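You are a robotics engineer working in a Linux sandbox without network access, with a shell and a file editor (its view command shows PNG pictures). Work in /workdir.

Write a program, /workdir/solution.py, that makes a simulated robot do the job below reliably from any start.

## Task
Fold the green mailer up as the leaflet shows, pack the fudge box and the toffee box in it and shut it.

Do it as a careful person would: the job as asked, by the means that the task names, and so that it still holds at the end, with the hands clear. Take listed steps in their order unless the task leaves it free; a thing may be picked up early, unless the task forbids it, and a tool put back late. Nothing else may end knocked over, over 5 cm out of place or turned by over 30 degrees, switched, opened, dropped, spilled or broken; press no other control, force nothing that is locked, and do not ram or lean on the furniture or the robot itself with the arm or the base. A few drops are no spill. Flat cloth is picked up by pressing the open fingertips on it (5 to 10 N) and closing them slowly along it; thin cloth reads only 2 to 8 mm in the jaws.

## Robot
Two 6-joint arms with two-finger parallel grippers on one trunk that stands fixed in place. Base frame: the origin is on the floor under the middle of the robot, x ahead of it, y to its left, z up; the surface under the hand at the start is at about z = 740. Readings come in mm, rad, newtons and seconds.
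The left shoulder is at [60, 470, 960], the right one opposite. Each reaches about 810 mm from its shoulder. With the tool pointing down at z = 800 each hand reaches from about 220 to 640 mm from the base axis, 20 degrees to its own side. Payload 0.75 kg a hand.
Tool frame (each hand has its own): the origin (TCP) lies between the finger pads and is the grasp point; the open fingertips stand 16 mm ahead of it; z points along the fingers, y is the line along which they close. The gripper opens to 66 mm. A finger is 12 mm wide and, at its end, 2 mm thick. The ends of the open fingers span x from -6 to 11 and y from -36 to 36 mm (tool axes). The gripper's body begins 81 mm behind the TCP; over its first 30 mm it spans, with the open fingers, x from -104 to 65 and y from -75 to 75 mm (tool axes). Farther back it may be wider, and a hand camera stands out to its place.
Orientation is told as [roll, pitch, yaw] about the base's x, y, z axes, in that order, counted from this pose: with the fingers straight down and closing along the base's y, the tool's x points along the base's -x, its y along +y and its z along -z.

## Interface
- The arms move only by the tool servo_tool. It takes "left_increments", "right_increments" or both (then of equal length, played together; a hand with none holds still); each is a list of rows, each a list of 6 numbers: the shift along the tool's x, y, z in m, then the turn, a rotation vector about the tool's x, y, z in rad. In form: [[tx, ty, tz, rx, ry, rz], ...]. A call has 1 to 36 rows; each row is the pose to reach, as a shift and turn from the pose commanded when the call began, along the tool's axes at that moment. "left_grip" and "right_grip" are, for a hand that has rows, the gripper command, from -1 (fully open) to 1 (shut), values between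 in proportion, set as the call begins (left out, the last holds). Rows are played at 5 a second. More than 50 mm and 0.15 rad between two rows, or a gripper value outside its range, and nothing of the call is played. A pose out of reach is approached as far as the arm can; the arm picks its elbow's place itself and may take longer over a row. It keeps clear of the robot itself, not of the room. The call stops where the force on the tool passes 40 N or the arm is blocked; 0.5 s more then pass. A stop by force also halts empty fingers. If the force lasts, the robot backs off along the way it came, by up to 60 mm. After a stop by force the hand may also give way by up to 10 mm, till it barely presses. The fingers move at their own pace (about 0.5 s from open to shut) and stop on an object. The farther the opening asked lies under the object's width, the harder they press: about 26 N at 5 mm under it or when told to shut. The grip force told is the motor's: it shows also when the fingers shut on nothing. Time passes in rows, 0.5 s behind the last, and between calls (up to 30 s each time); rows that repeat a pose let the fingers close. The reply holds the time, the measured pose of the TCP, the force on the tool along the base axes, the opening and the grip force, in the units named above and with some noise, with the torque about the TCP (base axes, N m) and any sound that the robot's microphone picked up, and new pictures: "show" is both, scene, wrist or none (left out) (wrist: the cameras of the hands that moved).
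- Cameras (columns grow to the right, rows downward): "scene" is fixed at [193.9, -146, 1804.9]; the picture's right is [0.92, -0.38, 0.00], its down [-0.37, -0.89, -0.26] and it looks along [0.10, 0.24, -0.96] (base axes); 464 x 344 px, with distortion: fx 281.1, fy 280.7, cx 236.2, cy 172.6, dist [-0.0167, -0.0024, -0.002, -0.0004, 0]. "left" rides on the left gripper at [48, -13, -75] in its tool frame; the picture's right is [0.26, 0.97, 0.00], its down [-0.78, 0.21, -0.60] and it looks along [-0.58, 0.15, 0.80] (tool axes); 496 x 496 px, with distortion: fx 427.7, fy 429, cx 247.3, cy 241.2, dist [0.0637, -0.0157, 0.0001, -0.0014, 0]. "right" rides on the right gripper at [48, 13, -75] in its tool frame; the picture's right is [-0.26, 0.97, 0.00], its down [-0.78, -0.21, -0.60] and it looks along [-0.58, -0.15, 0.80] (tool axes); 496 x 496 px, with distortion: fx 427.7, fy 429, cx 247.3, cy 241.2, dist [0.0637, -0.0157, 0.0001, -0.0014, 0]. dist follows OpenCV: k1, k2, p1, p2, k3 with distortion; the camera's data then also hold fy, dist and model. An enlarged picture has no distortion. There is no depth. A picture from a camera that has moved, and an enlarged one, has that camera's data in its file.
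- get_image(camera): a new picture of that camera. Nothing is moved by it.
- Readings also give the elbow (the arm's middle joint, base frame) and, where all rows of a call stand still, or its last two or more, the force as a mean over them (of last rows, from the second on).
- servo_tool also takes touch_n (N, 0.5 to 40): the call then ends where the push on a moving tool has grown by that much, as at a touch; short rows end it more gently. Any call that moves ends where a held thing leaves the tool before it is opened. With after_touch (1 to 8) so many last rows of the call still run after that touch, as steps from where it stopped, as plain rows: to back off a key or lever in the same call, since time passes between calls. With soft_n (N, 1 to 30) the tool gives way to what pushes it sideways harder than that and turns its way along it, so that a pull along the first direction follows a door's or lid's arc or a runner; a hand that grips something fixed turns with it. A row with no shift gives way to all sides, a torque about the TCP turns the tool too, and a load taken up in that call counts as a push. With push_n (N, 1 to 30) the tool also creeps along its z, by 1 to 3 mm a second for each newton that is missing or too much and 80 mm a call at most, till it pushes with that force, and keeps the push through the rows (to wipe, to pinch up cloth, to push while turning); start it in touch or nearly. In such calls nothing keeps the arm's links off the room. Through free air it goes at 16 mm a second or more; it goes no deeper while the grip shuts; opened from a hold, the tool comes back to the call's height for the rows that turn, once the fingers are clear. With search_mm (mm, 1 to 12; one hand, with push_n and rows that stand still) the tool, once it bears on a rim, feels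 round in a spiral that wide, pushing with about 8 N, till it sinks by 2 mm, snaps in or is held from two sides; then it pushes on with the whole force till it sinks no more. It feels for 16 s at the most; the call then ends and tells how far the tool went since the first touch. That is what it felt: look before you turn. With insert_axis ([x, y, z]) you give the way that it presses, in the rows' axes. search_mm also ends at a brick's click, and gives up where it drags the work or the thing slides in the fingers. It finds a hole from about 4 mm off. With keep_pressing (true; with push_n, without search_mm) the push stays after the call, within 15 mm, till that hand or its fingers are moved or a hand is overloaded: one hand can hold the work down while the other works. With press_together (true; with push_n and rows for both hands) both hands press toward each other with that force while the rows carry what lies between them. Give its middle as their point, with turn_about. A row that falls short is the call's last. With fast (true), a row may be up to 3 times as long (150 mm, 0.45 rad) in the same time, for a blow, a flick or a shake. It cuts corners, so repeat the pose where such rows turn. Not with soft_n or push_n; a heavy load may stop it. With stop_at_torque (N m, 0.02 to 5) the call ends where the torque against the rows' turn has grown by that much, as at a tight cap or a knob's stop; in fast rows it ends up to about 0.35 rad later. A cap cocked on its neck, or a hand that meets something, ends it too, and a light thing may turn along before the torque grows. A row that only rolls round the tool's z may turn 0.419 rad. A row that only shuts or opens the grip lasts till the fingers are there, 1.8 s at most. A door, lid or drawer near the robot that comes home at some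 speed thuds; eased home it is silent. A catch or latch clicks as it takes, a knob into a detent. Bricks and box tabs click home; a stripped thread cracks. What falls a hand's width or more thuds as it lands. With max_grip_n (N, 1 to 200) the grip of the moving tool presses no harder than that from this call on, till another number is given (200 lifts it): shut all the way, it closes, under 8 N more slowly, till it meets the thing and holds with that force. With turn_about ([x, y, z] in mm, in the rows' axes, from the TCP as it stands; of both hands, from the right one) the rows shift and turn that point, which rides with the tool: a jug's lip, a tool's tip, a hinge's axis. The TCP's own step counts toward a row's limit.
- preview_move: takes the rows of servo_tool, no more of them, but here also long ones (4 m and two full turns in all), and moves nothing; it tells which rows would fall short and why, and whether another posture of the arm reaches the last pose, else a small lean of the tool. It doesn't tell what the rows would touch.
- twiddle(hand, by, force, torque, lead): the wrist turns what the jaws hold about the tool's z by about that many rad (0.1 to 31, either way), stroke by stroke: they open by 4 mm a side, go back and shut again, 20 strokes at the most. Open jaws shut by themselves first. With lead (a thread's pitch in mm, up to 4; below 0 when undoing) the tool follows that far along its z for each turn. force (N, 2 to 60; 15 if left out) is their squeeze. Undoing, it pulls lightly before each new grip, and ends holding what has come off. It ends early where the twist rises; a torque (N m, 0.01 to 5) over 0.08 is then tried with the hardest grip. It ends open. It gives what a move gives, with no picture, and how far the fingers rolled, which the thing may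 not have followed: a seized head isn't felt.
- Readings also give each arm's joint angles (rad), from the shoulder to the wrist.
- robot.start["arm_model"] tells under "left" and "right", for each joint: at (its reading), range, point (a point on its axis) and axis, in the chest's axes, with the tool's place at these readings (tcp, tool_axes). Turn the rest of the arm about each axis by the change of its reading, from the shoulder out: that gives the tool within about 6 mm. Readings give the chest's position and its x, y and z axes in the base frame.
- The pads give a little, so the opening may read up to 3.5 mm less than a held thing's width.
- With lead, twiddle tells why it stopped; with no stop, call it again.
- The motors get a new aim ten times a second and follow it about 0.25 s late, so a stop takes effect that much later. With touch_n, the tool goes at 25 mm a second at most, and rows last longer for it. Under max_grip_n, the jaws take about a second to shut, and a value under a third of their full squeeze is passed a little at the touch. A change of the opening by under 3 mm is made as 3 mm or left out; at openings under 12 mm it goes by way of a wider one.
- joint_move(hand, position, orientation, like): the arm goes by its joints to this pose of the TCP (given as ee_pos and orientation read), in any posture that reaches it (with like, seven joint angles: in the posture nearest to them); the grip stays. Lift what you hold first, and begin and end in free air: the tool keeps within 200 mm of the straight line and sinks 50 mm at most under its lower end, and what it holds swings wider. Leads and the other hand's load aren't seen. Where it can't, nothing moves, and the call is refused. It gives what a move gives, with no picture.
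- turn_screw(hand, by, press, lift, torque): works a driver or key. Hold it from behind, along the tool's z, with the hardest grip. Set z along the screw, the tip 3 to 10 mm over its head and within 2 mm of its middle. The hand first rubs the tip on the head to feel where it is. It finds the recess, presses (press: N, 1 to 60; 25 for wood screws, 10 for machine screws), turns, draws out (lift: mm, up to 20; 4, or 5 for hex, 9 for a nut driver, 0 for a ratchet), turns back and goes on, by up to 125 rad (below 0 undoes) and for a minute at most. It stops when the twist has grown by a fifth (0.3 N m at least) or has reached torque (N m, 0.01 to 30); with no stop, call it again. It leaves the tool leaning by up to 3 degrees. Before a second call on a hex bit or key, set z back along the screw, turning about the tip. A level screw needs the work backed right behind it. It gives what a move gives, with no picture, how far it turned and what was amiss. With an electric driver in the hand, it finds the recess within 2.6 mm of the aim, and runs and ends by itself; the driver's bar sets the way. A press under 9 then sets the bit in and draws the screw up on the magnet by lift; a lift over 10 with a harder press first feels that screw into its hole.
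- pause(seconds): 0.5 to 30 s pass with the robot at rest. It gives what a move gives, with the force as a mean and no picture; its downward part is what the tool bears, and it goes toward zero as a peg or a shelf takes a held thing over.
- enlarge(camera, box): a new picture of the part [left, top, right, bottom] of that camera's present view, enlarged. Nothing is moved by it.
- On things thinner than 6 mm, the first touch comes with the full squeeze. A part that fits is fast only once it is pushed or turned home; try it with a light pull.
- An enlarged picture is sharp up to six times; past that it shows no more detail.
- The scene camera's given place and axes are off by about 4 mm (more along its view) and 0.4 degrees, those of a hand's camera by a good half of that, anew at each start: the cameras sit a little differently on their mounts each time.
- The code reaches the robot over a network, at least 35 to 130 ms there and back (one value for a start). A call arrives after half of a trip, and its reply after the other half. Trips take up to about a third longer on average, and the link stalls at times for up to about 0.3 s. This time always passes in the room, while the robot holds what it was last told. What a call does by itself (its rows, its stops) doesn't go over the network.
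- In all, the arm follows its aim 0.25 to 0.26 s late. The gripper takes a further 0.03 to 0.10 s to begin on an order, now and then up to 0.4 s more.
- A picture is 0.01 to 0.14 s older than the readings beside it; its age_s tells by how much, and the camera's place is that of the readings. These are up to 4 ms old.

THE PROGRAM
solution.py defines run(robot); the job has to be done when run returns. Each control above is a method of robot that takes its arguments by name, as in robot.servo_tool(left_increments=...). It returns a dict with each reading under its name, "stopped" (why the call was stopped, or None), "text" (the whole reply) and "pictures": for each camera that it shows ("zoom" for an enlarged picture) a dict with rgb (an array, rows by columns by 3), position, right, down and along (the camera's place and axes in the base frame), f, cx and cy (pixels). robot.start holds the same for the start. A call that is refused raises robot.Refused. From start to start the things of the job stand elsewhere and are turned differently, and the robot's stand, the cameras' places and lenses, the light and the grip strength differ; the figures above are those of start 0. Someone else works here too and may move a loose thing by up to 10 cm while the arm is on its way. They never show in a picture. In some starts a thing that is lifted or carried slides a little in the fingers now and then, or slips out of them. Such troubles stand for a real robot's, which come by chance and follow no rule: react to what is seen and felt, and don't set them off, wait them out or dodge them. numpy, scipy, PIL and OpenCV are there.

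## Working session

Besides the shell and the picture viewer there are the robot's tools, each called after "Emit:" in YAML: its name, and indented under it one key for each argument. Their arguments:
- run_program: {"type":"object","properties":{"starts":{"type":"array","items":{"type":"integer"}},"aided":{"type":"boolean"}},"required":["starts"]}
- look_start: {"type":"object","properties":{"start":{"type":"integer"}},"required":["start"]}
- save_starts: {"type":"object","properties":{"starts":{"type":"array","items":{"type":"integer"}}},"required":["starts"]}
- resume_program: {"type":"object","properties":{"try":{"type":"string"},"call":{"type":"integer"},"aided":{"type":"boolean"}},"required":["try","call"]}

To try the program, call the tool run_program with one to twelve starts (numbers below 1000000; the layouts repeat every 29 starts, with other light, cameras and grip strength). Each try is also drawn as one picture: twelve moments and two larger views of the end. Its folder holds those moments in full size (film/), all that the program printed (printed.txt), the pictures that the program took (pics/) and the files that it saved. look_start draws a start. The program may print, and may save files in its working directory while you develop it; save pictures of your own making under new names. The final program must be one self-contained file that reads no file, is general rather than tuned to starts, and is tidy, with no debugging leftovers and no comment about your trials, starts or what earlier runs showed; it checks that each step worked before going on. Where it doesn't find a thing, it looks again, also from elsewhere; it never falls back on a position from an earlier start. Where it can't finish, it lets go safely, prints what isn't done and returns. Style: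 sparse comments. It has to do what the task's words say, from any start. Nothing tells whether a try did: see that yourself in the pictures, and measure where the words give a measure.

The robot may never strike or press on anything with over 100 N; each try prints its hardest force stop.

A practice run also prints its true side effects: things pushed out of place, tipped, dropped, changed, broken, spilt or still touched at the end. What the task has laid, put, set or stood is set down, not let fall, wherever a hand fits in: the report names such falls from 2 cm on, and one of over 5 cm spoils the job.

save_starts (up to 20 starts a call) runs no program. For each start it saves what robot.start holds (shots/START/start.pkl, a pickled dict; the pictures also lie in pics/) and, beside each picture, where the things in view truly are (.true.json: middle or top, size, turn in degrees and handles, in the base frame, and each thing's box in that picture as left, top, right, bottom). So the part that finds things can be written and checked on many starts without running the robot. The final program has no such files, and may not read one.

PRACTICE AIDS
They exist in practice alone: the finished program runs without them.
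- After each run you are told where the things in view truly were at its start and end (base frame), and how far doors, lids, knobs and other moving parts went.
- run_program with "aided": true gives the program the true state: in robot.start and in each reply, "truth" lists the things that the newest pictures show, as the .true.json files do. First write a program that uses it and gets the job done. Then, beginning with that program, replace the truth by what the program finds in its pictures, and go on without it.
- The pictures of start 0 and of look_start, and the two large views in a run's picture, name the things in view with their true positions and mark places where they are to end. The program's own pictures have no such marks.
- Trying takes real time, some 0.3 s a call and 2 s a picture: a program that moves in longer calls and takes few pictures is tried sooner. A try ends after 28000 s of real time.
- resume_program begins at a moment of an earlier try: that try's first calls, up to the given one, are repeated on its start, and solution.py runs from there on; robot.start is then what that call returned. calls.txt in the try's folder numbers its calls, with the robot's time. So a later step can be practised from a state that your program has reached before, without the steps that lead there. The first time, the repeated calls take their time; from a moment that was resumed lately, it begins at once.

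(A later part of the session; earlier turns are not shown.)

View /workdir/pics/z.png

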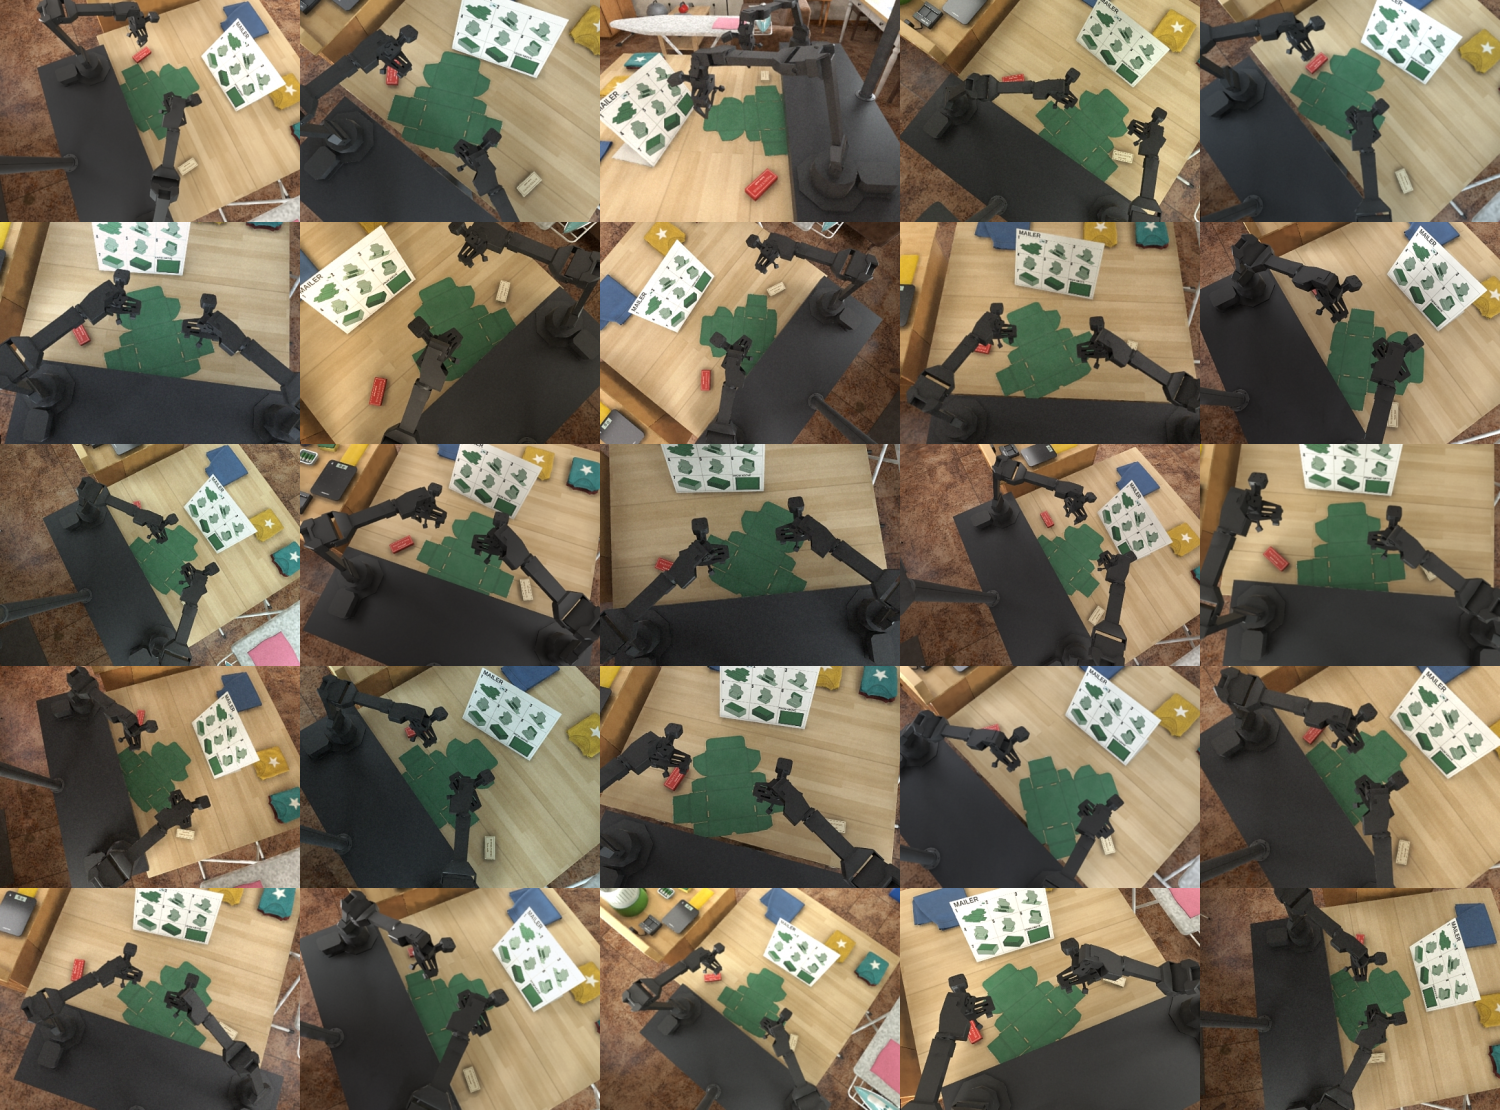

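```bash
cd /workdir; wc -l src/*.py exp/*.py; cat src/a_geom.py src/b_arm.py src/c_model.py
```

```text
   71 src/a_geom.py
  145 src/b_arm.py
   52 src/c_model.py
   21 exp/cal0.py
   87 exp/chk.py
   59 exp/dbg.py
  116 exp/f.py
   30 exp/flat0.py
   48 exp/g.py
   66 exp/h.py
   84 exp/k.py
   31 exp/opt.py
   12 exp/plot.py
   16 exp/x1.py
   13 exp/x10.py
   21 exp/x11.py
   21 exp/x12.py
   18 exp/x13.py
   10 exp/x14.py
    9 exp/x15.py
    8 exp/x16.py
    8 exp/x17.py
    3 exp/x18.py
    3 exp/x19.py
   20 exp/x2.py
    8 exp/x20.py
    4 exp/x21.py
    4 exp/x22.py
   10 exp/x23.py
   19 exp/x3.py
   17 exp/x4.py
   24 exp/x5.py
   18 exp/x6.py
   31 exp/x7.py
   17 exp/x8.py
   30 exp/x9.py
 1154 total
"""Folds a roll-end mailer, packs two sweets boxes in it and shuts it.

Lengths are in mm and angles in degrees, except for joint angles (rad). The mailer's frame has its
origin under the middle of the base, u (x) toward the lid and v (y) to the left.
"""
import cv2
import numpy as np
from scipy.ndimage import map_coordinates
from scipy.optimize import least_squares
from scipy.spatial.transform import Rotation

TABLE = 740.0
DOWN = np.diag([-1.0, 1.0, -1.0])
inv = np.linalg.inv
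norm = np.linalg.norm


def sin(a):
    return np.sin(np.radians(a))


def cos(a):
    return np.cos(np.radians(a))


def rot(vector):
    return cv2.Rodrigues(np.asarray(vector, float))[0]


def rotvec(R):
    return Rotation.from_matrix(R).as_rotvec()


def rx(a):
    return rot([np.radians(a), 0, 0])


def ry(a):
    return rot([0, np.radians(a), 0])


def rz(a):
    return rot([0, 0, np.radians(a)])


def pose(p, R=np.eye(3)):
    T = np.eye(4)
    T[:3, :3], T[:3, 3] = R, p
    return T


def apply(T, points):
    return np.asarray(points, float) @ T[:3, :3].T + T[:3, 3]


def blend(A, B, s):
    return pose(A[:3, 3] * (1 - s) + B[:3, 3] * s, A[:3, :3] @ rot(rotvec(A[:3, :3].T @ B[:3, :3]) * s))


def wrap(a, period=360):
    return (a + period / 2) % period - period / 2


def yaw_of(T):
    return np.degrees(np.arctan2(T[1, 0], T[0, 0]))


def on_table(x, y, yaw):
    return pose([x, y, TABLE], rz(yaw))


UPPER_ARM, FOREARM, HAND, ELBOW_BEND = 305.9, 300.0, 199.7, 0.196
STIFFNESS = np.array([137.0, 270.0, 270.0, 100.0, 120.0, 50.0])
TIP = np.array([1.5, 0.0, 16.0])


def at(p, R, point=TIP):
    """The tool pose that puts a point of the tool at p."""
    return pose(np.asarray(p, float) - R @ point, R)


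class Arm:
    """One arm's kinematics, with its calibration and the state of its joints' friction."""

    def __init__(self, name, reply):
        self.name = name
        self.side = 1 if name == "left" else -1
        self.shoulder = np.array([60.0, 470.0 * self.side, 960.0])
        self.offsets = np.zeros(6)
        self.mount = np.eye(4)
        self.trend = np.zeros(6)
        self.grip = -1.0
        self.read(reply)
        self.command = self.reading
        self.goal = self.pose

    def read(self, reply):
        by_joints = self.fk(np.delete(reply[self.name + "_joint angles"], 2))
        told = Rotation.from_euler("xyz", reply[self.name + "_orientation"]).as_matrix() @ DOWN
        self.reading = pose(reply[self.name + "_ee_pos"], blend(by_joints, pose([0, 0, 0], told), 0.4)[:3, :3])
        self.joints = self.ik(self.reading)
        self.gap = reply[self.name + "_finger_gap"]
        self.force = np.array(reply[self.name + "_force"])

    @property
    def pose(self):
        return self.fk(self.joints + self.offsets)

    def links(self, q):
        waist = rot([0, 0, -self.side * q[0]])
        elbow = self.shoulder + waist @ rot([0, q[1] + ELBOW_BEND, 0]) @ [0, 0, UPPER_ARM]
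        fore = waist @ rot([0, q[1] + q[2], 0])
        R = fore @ rot([0, 0, -self.side * q[3]]) @ rot([0, q[4], 0]) @ rot([0, 0, -self.side * q[5]])
        return elbow, elbow + fore[:, 2] * FOREARM, R

    def fk(self, q):
        _, wrist, R = self.links(q)
        return pose(wrist + R[:, 2] * HAND, R)

    def ik(self, T):
        w = T[:3, 3] - T[:3, 2] * HAND - self.shoulder
        waist = np.arctan2(w[1], w[0])
        bend = np.arccos(np.clip((w @ w - UPPER_ARM**2 - FOREARM**2) / (2 * UPPER_ARM * FOREARM), -1, 1))
        lean = np.arctan2(np.hypot(w[0], w[1]), w[2]) - np.arctan2(
            FOREARM * np.sin(bend), UPPER_ARM + FOREARM * np.cos(bend))
        W = (rot([0, 0, waist]) @ rot([0, lean + bend, 0])).T @ T[:3, :3]
        s = -self.side
        return np.array([s * waist, lean - ELBOW_BEND, bend + ELBOW_BEND, s * np.arctan2(W[1, 2], W[0, 2]),
                         np.arccos(np.clip(W[2, 2], -1, 1)), s * np.arctan2(W[2, 1], -W[2, 0])])

    def lead(self, q):
        """How far the command has to lie ahead of each joint, against sag and friction."""
        elbow, wrist, R = self.links(q)
        outward = rot([0, 0, -self.side * q[0]])[:, 0]
        weighted = 0.9 * elbow + 1.5 * wrist + 0.9 * (wrist + R @ [-10, 0, 75]) - 3.3 * self.shoulder
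        load = 9.81e-3 * weighted @ outward
        sag = np.array([0, -0.83 + 0.105 * load, -0.05, 0, 0.1, 0])
        play = np.array([0.16, 0.3 + 0.065 * load, 0.42, 0.2, 0.25, 0.2])
        return np.radians(play * self.trend - sag)

    def command_for(self, target):
        q = self.ik(target) - self.offsets
        change = wrap(np.degrees(q - self.expected))
        self.trend = np.where(np.abs(change) > 0.05, np.sign(change), self.trend)
        self.expected = np.where(np.abs(change) > 0.05, q, self.expected)
        return self.fk(q + self.lead(q))

    def bearing(self, T, force):
        """The goal at which fingertips that are stopped at pose T exert this force."""
        q, tip = self.ik(T), apply(T, TIP)
        torques = np.array([(apply(self.fk(q + d), TIP) - tip) @ force for d in 1e-3 * np.eye(6)])
        return self.fk(q + torques / STIFFNESS)


class Motion:
    """Moves the hands along true poses in the base frame."""

    def __init__(self, robot):
        self.robot = robot
        self.reply = robot.start
        self.left, self.right = self.arms = Arm("left", robot.start), Arm("right", robot.start)

    def take(self, reply):
        self.reply = reply
        for arm in self.arms:
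            arm.read(reply)
        return reply

    def move(self, paths, step=30, turn=7, rest=0, grip=None, **options):
        """paths: {arm: pose or list of poses}. Returns whether the move ran to its end."""
        paths = {arm: p if isinstance(p, list) else [p] for arm, p in paths.items()}
        if grip is not None:
            for arm in paths:
                arm.grip = grip

        def parts(starts, ends, mm, degrees):
            return int(np.ceil(max(max(norm(ends[a][:3, 3] - starts[a][:3, 3]) / mm,
                                       np.degrees(norm(rotvec(starts[a][:3, :3].T @ ends[a][:3, :3]))) / degrees, 0.5)
                                   for a in paths) - 1e-6))

        for arm in paths:
            arm.expected = arm.joints
        goals, commands, rows = {a: a.goal for a in paths}, {a: a.command for a in paths}, []
        for i in range(max(map(len, paths.values()))):
            ends = {a: p[min(i, len(p) - 1)] for a, p in paths.items()}
            swing = max(np.abs(wrap(np.degrees(a.ik(ends[a]) - a.ik(goals[a])))).max() for a in paths)
            n = max(parts(goals, ends, step, turn), int(np.ceil(swing / 10)))
            for j in range(n):
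                new = {a: a.command_for(blend(goals[a], ends[a], (j + 1) / n)) for a in paths}
                m = parts(commands, new, 49, 8.5)
                rows += [{a: blend(commands[a], new[a], (k + 1) / m) for a in paths} for k in range(m)]
                commands = new
            goals = ends
        rows += [commands] * rest
        for first in range(0, len(rows), 36):
            chunk, arguments = rows[first:first + 36], dict(options)
            for arm in paths:
                steps = [inv(arm.command) @ row[arm] for row in chunk]
                arguments[arm.name + "_increments"] = [[*(T[:3, 3] / 1000), *rotvec(T[:3, :3])] for T in steps]
                arguments[arm.name + "_grip"] = arm.grip
            stopped = self.take(self.robot.servo_tool(**arguments))["stopped"]
            for arm in paths:
                arm.command, arm.goal = (arm.reading, arm.pose) if stopped else (chunk[-1][arm], goals[arm])
            if stopped:
                return False
        return True

    def settle(self, *arms, within=2.0, tries=2):
        """Brings hands that stand in free air onto their goals."""
        for _ in range(tries):
            off = {arm: arm.goal for arm in arms if norm(apply(arm.pose, TIP) - apply(arm.goal, TIP)) > within}
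            if not off:
                break
            self.move(off, rest=1)


CARD = 2.6
FRONT_U, BACK_U, LID_U, TUCK_U = -66.5, 66.5, 135.6, 265.1
EAR_V, OUTER_V, TOP_V, INNER_V, WING_V = 105.0, 108.3, 177.4, 184.2, 96.8


def mirrored(half):
    return half + [(u, -v) for u, v in half[::-1] if v]


def make_panels():
    """name: (parent, a point of the crease, its axis, outline), all in the flat blank."""
    panels = {
        "base": (None, None, None, mirrored([(BACK_U, OUTER_V), (FRONT_U, OUTER_V)])),
        "front": ("base", (FRONT_U, 0), (0, 1), mirrored(
            [(FRONT_U, 105.3), (-135.3, 105.3), (-135.3, 11), (-127.5, 7.8), (-124.3, 0)])),
        "back": ("base", (BACK_U, 0), (0, -1), mirrored([(LID_U, 105.3), (BACK_U, 105.3)])),
        "lid": ("back", (LID_U, 0), (0, -1), mirrored([(TUCK_U, 97.5), (LID_U, 97.5)])),
        "tuck": ("lid", (TUCK_U, 0), (0, -1), mirrored(
            [(327.3, 72), (325.8, 79.7), (321.4, 86.1), (315, 90.5), (307.3, 92), (TUCK_U, 92)])),
    }
    ear = [(133, EAR_V), (130.6, 142), (117.2, 166.9), (73.2, 166.9), (69.6, 163.4), (69.6, EAR_V)]
    for s, side in ((1, "left"), (-1, "right")):
        for name, parent, v, outline in (
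                ("front ear", "front", EAR_V, [(-u, v) for u, v in ear]),
                ("back ear", "back", EAR_V, ear),
                ("outer", "base", OUTER_V, [(67.8, OUTER_V), (67.8, TOP_V), (-67.8, TOP_V), (-67.8, OUTER_V)]),
                ("top", side + " outer", TOP_V, [(63.7, TOP_V), (63.4, INNER_V), (-63.4, INNER_V), (-63.7, TOP_V)]),
                ("inner", side + " top", INNER_V, [
                    (63.4, INNER_V), (60.7, 250.5), (47, 250.5), (45, 253.3), (25, 253.3), (23, 250.5), (-23, 250.5),
                    (-25, 253.3), (-45, 253.3), (-47, 250.5), (-60.7, 250.5), (-63.4, INNER_V)]),
                ("wing", "lid", WING_V, [
                    (257.9, WING_V), (236.9, 156.4), (192.5, 156.4), (177.8, 147), (163.6, 136.4), (153, 126.7),
                    (144.5, 116.6), (139.4, 106.7), (137.4, WING_V)])):
            panels[f"{side} {name}"] = (parent, (0, s * v), (s, 0), [(u, s * w) for u, w in outline])
    return panels


PANELS = make_panels()


def unfold(angles):
    """Where each panel is carried by the given crease angles, in the mailer's frame."""
    frames = {}
    for name, (parent, point, axis, _) in PANELS.items():
        if parent is None:
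            frames[name] = np.eye(4)
        else:
            R, p = rot(np.radians(angles.get(name, 0.0)) * np.array([*axis, 0])), np.array([*point, CARD / 2])
            frames[name] = frames[parent] @ pose(p - R @ p, R)
    return frames
```

```bash
cd /workdir; cat exp/dbg.py exp/h.py exp/f.py
```

```text
import pickle, time
def f1(a): return np.round(np.asarray(a,float),1).tolist()
class Tap:
    def __init__(s,r): s._r=r; s.n=0; s.start=r.start; s.Refused=r.Refused; s.out=open('log.txt','w')
    def __getattr__(s,k):
        f=getattr(s._r,k)
        def g(**a):
            r=f(**a); s.n+=1
            x=[l for l in r['text'].split('\n') if not l.startswith(('t:','left_','right_','chest','left joints','right joints','stops so far'))]
            if x and k not in('get_image','enlarge'): log(f'>>',' / '.join(x)[:230])
            return r
        return g
def log(*a): print(f'#{TAP.n}',*a,file=TAP.out,flush=True)
def tap(r):
    global TAP; TAP=Tap(r); return TAP
def say(arm,tag='',M=np.eye(4),pt=TIP):
    I=inv(M); p=apply(I@arm.pose,pt)
    log(tag,arm.name[0],'tip',f1(p),'err',f1(p-apply(I@arm.goal,pt)),'F',np.round(arm.force).astype(int).tolist(),'gap',arm.gap)
def things(r):
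    t=r['truth']; t=t['things'] if isinstance(t,dict) else t
    return {x['name'].replace('green mailer','').strip():x for x in t}
def true_pose(T):
    m=T.get('')
    if not m: return None
    return on_table(*m['centre'][:2],m['yaw']+90)
def truth(tag='',r=None):
    T=things(r or TAP.get_image(camera='scene'))
    def a(n): return '%d'%round(T[n]['now']) if n in T else '-'
    m=T.get('')
    log(tag,(m['centre'],m['yaw']+90,m.get('tilt')) if m else '', 'F',a('front wall'),'B',a('back wall'),'lid',a('lid'),'tk',a('tuck flap'),*[f"|{d[0].upper()} fe {a(d+' front ear')} be {a(d+' back ear')} w {a(d+' outer wall')},{a(d+' wall top')},{a(d+' inner wall')} wg {a(d+' lid wing')}" for d in ('left','right')])
    return T
def mark(b,tag=''):
    st={k:v for k,v in b.__dict__.items() if k not in('robot','reply','left','right','arms')}
    with open('states.pkl','ab') as f: pickle.dump(dict(n=TAP.n,st=st,arms=[a.__dict__ for a in b.arms]),f)
    log('MARK',tag,'t',b.reply['t'])
def resume(b):
    s=pickle.loads(STATE); b.__dict__.update(s['st']); TAP.n=s['n']
    for a,d in zip(b.arms,s['arms']): a.__dict__.update(d)
    if DRY: DRY.cur=[a.command for a in b.arms]; DRY.M=b.M
DRY=None
def expect(M=None,follow=None,**ang):
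    if DRY is None: return
    if M is not None: DRY.M=M
    DRY.follow=follow
    DRY.ang.update({k.replace('_',' '):v for k,v in ang.items()})
def note(*a):
    if DRY is not None: print('--',*a,len(DRY.poses))
def tr(tag,cams=('scene',)):
    T={}
    for c in cams: T.update(things(TAP.get_image(camera=c)))
    return truth(tag,{'truth':list(T.values())})
def zoom(b,cam,P,half=25):
    if DRY: return
    p=TAP.get_image(camera=cam)['pictures'][cam]; C=pose(p['position'],np.stack([p['right'],p['down'],p['along']],1))
    if cam!='scene':
        a=getattr(b,cam); C=a.pose@inv(a.reading)@C@a.mount
    q=apply(inv(C)@b.M,P); x,y=p['cx']+p['f']*q[0]/q[2],p['cy']+p['f']*q[1]/q[2]; h=max(20,half*p['f']/q[2]); H,W=p['rgb'].shape[:2]
    log('zoom',f1([x,y,h])); x,y=np.clip(x,h,W-h),np.clip(y,h,H-h)
    TAP.enlarge(camera=cam,box=[int(x-h),int(y-h),int(x+h),int(y+h)])
MIRROR=np.diag([1.,-1,1,1])
def hand(yaw,tilt=0,toward=90): return rz(toward)@ry(tilt)@rz(yaw-toward)@DOWN
def own(b,arm,T): return b.M@(T if arm.side>0 else MIRROR@T@MIRROR)
def go(b,paths,**k): return b.move({a:[own(b,a,T) for T in (p if isinstance(p,list) else [p])] for a,p in paths.items()},**k)
def on(panel,u,v,z,R,**ang): return unfold({k.replace('_',' '):x for k,x in ang.items()})[panel]@at([u,v,z],R)
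def hold(b,arm,u,v,R,n=14,z=CARD):
    go(b,{arm:[at([u,v,z+20],R),at([u,v,z+6],R)]},grip=1); go(b,{arm:at([u,v,z-1.5],R)},step=4,rest=1); say(arm,'landed',b.M); b.move({arm:arm.bearing(arm.pose,[0,0,0 if DRY else -n])},rest=1); say(arm,'holds',b.M)
def unhold(b,arm,up=25):
    b.move({arm:[arm.pose,pose([0,0,up])@arm.pose]},step=10)

def push(b,arm,T,F):
    F=np.array(F,float)*[1,arm.side,1]
    return own(b,arm,T) if DRY else arm.bearing(own(b,arm,T),b.M[:3,:3]@F)
REF={'front wall':(-66.5,0),'back wall':(66.5,0),'lid':(135.6,0),'tuck flap':(265.1,0)}
for s,n in ((1,'left'),(-1,'right')): REF.update({n+' outer wall':(0,108.3*s),n+' wall top':(0,177.4*s),n+' inner wall':(0,184.2*s),n+' front ear':(-101.3*1,105*s),n+' back ear':(101.3,105*s)})

def refind(b,tag='',cams=('scene',)):
    T=tr(tag,cams)
    if DRY: return T
    A={k:T[k]['now'] for k in T if 'now' in T[k]}
    P=[];Q=[]
    for n,x in T.items():
        if n in REF and 'pivot' in x and (n.endswith('outer wall') or n in('front wall','back wall') or abs(x['pivot'][2]-741)<1.5 and 'inner' not in n and 'top' not in n and 'ear' not in n): P.append(REF[n]); Q.append(x['pivot'][:2])
    if len(P)<2: return T
    P,Q=np.array(P),np.array(Q); a,c=P-P.mean(0),Q-Q.mean(0)
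    y=np.degrees(np.arctan2((a[:,0]*c[:,1]-a[:,1]*c[:,0]).sum(),(a*c).sum())); t=Q.mean(0)-rz(y)[:2,:2]@P.mean(0)
    b.M=on_table(*t,y); log('   M',f1(t),f1(y))
    return T
PAD=TIP+[0,33,0]
def lift(b,arm,C,r,upto,force=8,stiff=2,R=hand(0,8),point=PAD,start=0,out=(20,5)):
    def Q(a,dr=0,dz=0): return C@at([0,(r+dr)*cos(a),max(0,(r+dr)*sin(a)-start)+dz-.5],R,point)
    def A(a):
        f=force*(1-a/200); g=stiff*min(1,a/12); return push(b,arm,Q(a),C[:3,:3]@[0,-f*cos(a)-g*sin(a),-f*sin(a)+g*cos(a)])
    go(b,{arm:[Q(0,12,20),Q(0,9,7)]},grip=-1)
    go(b,{arm:[Q(0,6),Q(0,-.5)]},step=3)
    if not start: b.move({arm:A(0)},step=4)
    b.move({arm:[A(a) for a in (3,7,12,18,24,31,38,46,54,62,70,80,90) if a<=upto and r*sin(a)>start]},step=6); say(arm,'arc',b.M,point); tr('arc',('scene',arm.name))
    go(b,{arm:[pose(C[:3,:3]@[0,12,0])@Q(upto),Q(upto*.5,out[0],out[1])]},step=15)
def keyed(x,xs,keys): return [np.interp(x,xs,k) for k in zip(*keys)]
HA,HB,HC=hand(-166,28,68),hand(-147,22,116),hand(-185,14,123)
def ear(b,arm,wall,wa,upto=150,wait=12):
    name=f'left {wall} ear'; s=1 if wall=='back' else -1
    keys=[(-85,50,60),(-80,51,62),(-88,52,86),(-75,44,104),(-80,30,125),(-82,24,160),(-73,25,160),(-60,28,165)] if s>0 else [(-165,12,90)]*8
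    def P(th,r=50 if s>0 else 44,n=5 if s>0 else 9,up=0):
        return at(apply(unfold({wall:wa,name:th})[name],[s*(66.5+(35 if s>0 else 40)),EAR_V+r,-n])+[0,0,up],hand(*keyed(th,[0,30,55,72,84,96,120,147],keys)))
    swing(b,{arm:P(-25,110,up=70)},grip=1); go(b,{arm:[P(-25,70,up=15),P(-25)]})
    expect(**{f'{arm.name} {wall} ear':upto})
    go(b,{arm:[P(th) for th in np.linspace(-10,upto,12)]},step=12); say(arm,'ear',b.M); tr('over',('scene',arm.name))
    if wait: TAP.pause(seconds=wait); tr('held',('scene',arm.name))
    expect(**{f'{arm.name} {wall} ear':88})
    go(b,{arm:[P(th) for th in np.linspace(upto-15,65,5)]+[P(55,65,12,10),P(45,120,20,70)]},step=20); refind(b,'free',('scene',arm.name))

def swing(b,paths,**k):
    out={}
    for a,p in paths.items():
        q=a.ik(a.goal); out[a]=[]
        for T in (p if isinstance(p,list) else [p]):
            e=a.ik(own(b,a,T)); n=int(np.ceil(max(np.abs(e-q)/[.07,.07,.07,.13,.13,.13])+1e-6))
            out[a]+=[a.fk(q+(e-q)*(i+1)/n) for i in range(n)]; q=e
    return b.move(out,step=45,turn=8,**k)
def brief(tag,*names,cams=('scene',)):
    T={}
    for c in cams: T.update(things(TAP.get_image(camera=c)))
    m=T.get('',{})
    log(tag,m.get('centre'),m.get('yaw'),m.get('tilt'),*[f"{n}={T.get(n,{}).get('now')}" for n in names])
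SIDE=at([-60,240,130],hand(-100,25,90))
class Flap:
    def __init__(s,creases,edge,outward,flip=0,tilts=(8,22),shut=False):
        s.creases,s.edge,s.out,s.flip,s.tilts,s.shut=creases,np.array([*edge,0.]),np.array([*outward,0.]),flip,tilts,shut
        s.toward=np.degrees(np.arctan2(outward[1],outward[0])); s.point=TIP+([0,0,0] if shut else [0,33*cos(flip),0])
    def frame(s,a): return unfold({c:a/len(s.creases) for c in s.creases})[s.creases[-1]]
    def pose(s,a,below=0,off=0,up=0):
        F=s.frame(a); radial=F[:3,:3]@s.out; t=np.interp(a,[50,110],s.tilts)
        p=apply(F,s.edge)+radial*off-below*(radial if a>90 else np.array([0,0,1]))
        p[2]=max(p[2],(4 if s.shut else 2)*sin(t)-.8)+up
        return at(p,hand(s.toward-90+s.flip,t,s.toward),s.point)
    def force(s,a,radial,normal): R=s.frame(a)[:3,:3]; return R[:,2]*normal-R@s.out*radial
def raise_(b,arm,fl,upto,radial=8,stiff=3,below=0,a0=0,wait=0,seen=()):
    def A(a): return push(b,arm,fl.pose(a,below),fl.force(a,np.interp(a,[0,110,150],[radial,min(radial,4),0]),stiff*min(1,(a-a0)/12)*(1+max(0,a-60)/90)))
    go(b,{arm:[fl.pose(a0,below,12,20),fl.pose(a0,below,9,7)]},grip=1 if fl.shut else -1)
    go(b,{arm:[fl.pose(a0,below,6),fl.pose(a0,below,-.5)]},step=3)
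    if not below: b.move({arm:A(0)},step=4)
    aa=[a for a in (3,7,12,18,24,31,38,46,54,62,70,*range(80,170,10)) if a0+below<a<upto-3]+[upto]
    for part in np.array_split(aa,max(1,len(aa)//4) if seen else 1):
        expect(**{c.replace('left',arm.name):part[-1]/len(fl.creases) for c in fl.creases})
        b.move({arm:[A(a) for a in part]},step=7); say(arm,f'arc{part[-1]}',b.M,fl.point); brief('',*seen,cams=('scene',arm.name))
    if wait: TAP.pause(seconds=wait)
    rest=max(0,(.64 if wait else .55)*(upto-10*len(fl.creases)))
    expect(**{c.replace('left',arm.name):rest/len(fl.creases) for c in fl.creases})
    back=[fl.pose(a,below) for a in np.arange(upto-12,max(rest-12,80),-15)]; a=min(upto,max(rest-15,0) if back else upto)
    go(b,{arm:back+[pose(fl.out*12)@fl.pose(a,below),pose(fl.out*10)@fl.pose(min(a,rest),0,15,15)]},step=15)
def back_ear(b,arm,wa,upto=146):
    name='left back ear'; keys=[(-103,58,73),(-114,54,76),(-102,51,83),(-55,24,132),(-62,25,160)]
    def P(th,r=53,n=5,up=0):
        return at(apply(unfold({'back':wa,name:th})[name],[66.5+25,EAR_V+r,-n])+[0,0,up],hand(*keyed(th,[0,35,65,100,147],keys)))
    swing(b,{arm:P(-22,120,up=70)},grip=1); go(b,{arm:[P(-22,85,up=15),P(-22)]})
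    for th0,th1 in ((-10,65),(75,upto)):
        expect(**{f'{arm.name} back ear':th1}); go(b,{arm:[P(th) for th in np.linspace(th0,th1,7)]},step=12); brief('ear','back wall',f'{arm.name} back ear',f'{arm.name} lid wing',cams=('scene',arm.name))
    TAP.pause(seconds=10)
    expect(**{f'{arm.name} back ear':88})
    go(b,{arm:[P(th) for th in np.linspace(upto-15,95,4)]+[at([0,135,45],hand(-70,28,120)),at([-10,180,120],hand(-70,20,120))]},step=20); refind(b,'free',('scene',arm.name))
def front_ear(b,arm,wa,upto=148):
    def G(th,up=0): return on('left front ear',-(66.5+43),EAR_V+45,1.3,np.array([[0,0,1],[-1,0,0],[0,-1,0.]])@ry(-6),front=wa,left_front_ear=th)@pose([0,0,-up])
    swing(b,{arm:G(0,70)},grip=0); go(b,{arm:G(0)}); go(b,{arm:G(0)},grip=1,rest=3); say(arm,'',b.M)
    expect(**{f'{arm.name} front ear':upto}); go(b,{arm:[G(th) for th in np.linspace(10,upto,12)]},step=12)
    TAP.pause(seconds=10)
    expect(**{f'{arm.name} front ear':88}); go(b,{arm:[G(x) for x in (130,110,90)]}); go(b,{arm:G(90)},grip=.4,rest=2); go(b,{arm:G(90,70)}); refind(b,'free',('scene',arm.name))


def grip_raise(b,arm,u=-35,s0=40,upto=84,seen=()):
    def G(a,s,r=46): return on('left inner',u,INNER_V+r,1.3,rx(-90)@DOWN,left_outer=a,left_top=s*.8,left_inner=s*.2)
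    n=arm.name; cams=('scene',n)
    def see(tag): say(arm,tag,b.M); brief('',*seen,cams=cams)
    swing(b,{arm:G(0,s0,115)},grip=-.3); go(b,{arm:G(0,s0)},step=15); go(b,{arm:G(0,s0)},grip=1,rest=3); see('gripped')
    for a0,a1 in ((0,upto/2),(upto/2,upto)):
        expect(**{f'{n} outer':a1}); go(b,{arm:[G(a,s0-a/4.5) for a in np.linspace(a0,a1,6)[1:]]},step=12); see(f'a{a1}')
    expect(**{f'{n} outer':40}); go(b,{arm:[G(a,s0-16) for a in np.linspace(upto,42,5)[1:]]},step=15); go(b,{arm:G(42,s0-16)},grip=0,rest=2); go(b,{arm:G(42,s0-16,110)})

def straddle(b,arm,u=-28,lean=12,g=66,a0=38,seen=()):
    def H(t): return hand(0,t,90)@ry(-lean)
    def S(t,z=55,g=g,out=0): return at([u,109.8+out,z],H(t),TIP+[0,g/2,0])
    def U(a,out=0): return at(apply(unfold({'left outer':a})['left outer'],[u,OUTER_V+54,-.2])+[0,out,0],H(55),TIP+[0,g/2,0])
    n=arm.name; cams=('scene',n)
    def see(tag): say(arm,tag,b.M); brief('',*seen,'back wall','front wall',f'{n} front ear',f'{n} back ear',cams=cams)
    swing(b,{arm:[pose([0,95,60])@U(a0),U(a0,100)]},grip=1-g/33); expect(**{f'{n} top':60}); go(b,{arm:[U(a0-2,35)]},step=10); see('mid'); go(b,{arm:U(a0)},step=10); see('near')
    expect(**{f'{n} outer':88}); go(b,{arm:[U(x) for x in np.linspace(a0+8,88,6)]},step=10); see(f'up')
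    for t,o in ((32,2),(14,3),(0,2)):
        expect(**{f'{n} top':70,f'{n} inner':30-t}); go(b,{arm:S(t,55,g,o)},step=10,turn=4); see(f't{t}')
    G=[g,57,47,37,27,17,9]; Z=[55,46,35,27,21,17,15]
    for k in range(6):
        go(b,{arm:S(0,Z[k+1],G[k+1])},grip=1-G[k]/33,step=5); see(f'g{G[k]}')
        if b.reply['stopped']: return
    go(b,{arm:S(0,15,9)},grip=1,rest=4); see('pinch')
HE=hand(90,6,140)
def restore(b,arm,wa):
    def G(w,up=0): return at(apply(unfold({'back':w,'left back ear':88})['left back ear'],[66.5+44,EAR_V+40,1.3])+[0,0,up],hand(-180,16+w-wa,180))
    swing(b,{arm:G(wa)@pose([0,0,-60])},grip=0); go(b,{arm:G(wa)}); go(b,{arm:G(wa)},grip=1,rest=3)
    go(b,{arm:[G(w) for w in np.linspace(wa,98,5)]},step=8); say(arm,'restore',b.M); tr('down',('scene',arm.name))
    go(b,{arm:G(88)}); go(b,{arm:G(88)},grip=.4,rest=2); go(b,{arm:G(88)@pose([0,0,-60])}); refind(b,'free',('scene',arm.name))
def straddle2(b,arm,u=-28,lean=12,seen=(),wait=10):
    def H(t): return hand(0,t,90)@ry(-lean)
    def S(z,g,out=0): return at([u,109.8+out,z],H(0),TIP+[0,g/2,0])
    def I(v,z,t): return at([u,v,z],H(t),TIP-[0,33,0])
    n=arm.name; cams=('scene',n)
    def see(tag): say(arm,tag,b.M,TIP-[0,arm.side*arm.gap/2,0]); brief('',*seen,'back wall','front wall',f'{n} front ear',f'{n} back ear',cams=cams)
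    swing(b,{arm:[I(215,150,45),I(205,86,52)]},grip=-1)
    for k,ang in (((150,98,50),(52,40)),((110,100,45),(72,50)),((106,85,40),(58,90)),((104,73,35),(50,110)),((80,74,28),(60,105)),((60,73,20),(76,98)),((47,70,13),(88,92))):
        expect(**{f'{n} outer':ang[0],f'{n} top':ang[1],f'{n} inner':0}); go(b,{arm:I(*k)},step=8,turn=4); see(str(k))
        if k[0]==104 and wait: TAP.pause(seconds=wait)
    go(b,{arm:S(55,66,2)},step=10,turn=4); see('t0')
    G=[66,57,47,37,27,17,9]; Z=[55,46,35,27,21,17,15]
    expect(**{f'{n} top':90,f'{n} inner':90})
    for k in range(6):
        go(b,{arm:S(Z[k+1],G[k+1])},grip=1-G[k]/33,step=5); see(f'g{G[k]}')
        if b.reply['stopped']: return
    go(b,{arm:S(15,9)},grip=1,rest=4); see('pinch')
def side(b,arm,holder,u=-28,lean=12):
    n=arm.name; seen=[f'{n} outer wall',f'{n} wall top',f'{n} inner wall']; cams=('scene',n)
    def see(tag): say(arm,tag,b.M); brief('',*seen,'back wall','front wall',cams=(n,))
    fl=Flap(['left top','left inner'],(-35,253.3),(0,1),0)
    swing(b,{arm:at([-35,230,70],hand(0,8,90))},grip=-1)
    raise_(b,arm,fl,38,8,3); refind(b,'P1',cams)
    raise_(b,arm,fl,110,4,3,below=8); refind(b,'P2',cams); mark(b)
    expect(**{f'{n} top':36,f'{n} inner':7})
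    grip_raise(b,arm,seen=seen); refind(b,'free',cams); mark(b)
    def H(t): return hand(0,t,90)@ry(-lean)
    def S(z,g,out=0): return at([u,109.8+out,z],H(0),TIP+[0,g/2,0])
    def I(v,z,t): return at([u,v,z],H(t),TIP-[0,33,0])
    expect(**{f'{n} outer':60,f'{n} top':90,f'{n} inner':0})
    swing(b,{arm:[I(215,150,45),I(205,86,52)]},grip=-1)
    go(b,{arm:[I(150,98,50),I(115,100,45),I(108,85,40),I(104,70,35)]},step=10,turn=4); see('over'); TAP.pause(seconds=10)
    expect(**{f'{n} outer':90})
    go(b,{arm:[I(80,73,28),I(60,72,20),I(47,69,13),S(55,66,2)]},step=10,turn=4); see('t0')
    expect(**{f'{n} inner':90})
    G=[66,57,47,37,27,17,9]; Z=[55,46,35,27,22,20,20]
    for k in range(6):
        go(b,{arm:S(Z[k+1],G[k+1])},grip=1-G[k]/33,step=5)
        if b.reply['stopped']: break
    see('closed'); go(b,{arm:S(20,9)},grip=1,rest=3); see('pinch')
    go(b,{arm:[at([u,105,20],H(0)),at([u,105,85],H(0))]},grip=.1); see('out')
    go(b,{arm:at([u,102.5,80],H(0))},grip=1,rest=1); T=at([u,102.5,72],H(0)); go(b,{arm:T},step=4); b.move({arm:push(b,arm,T,[0,0,-12])},step=5,rest=2); see('pressed')
    go(b,{arm:[T,at([u,110,100],H(0))]}); refind(b,'done',cams); mark(b)
```

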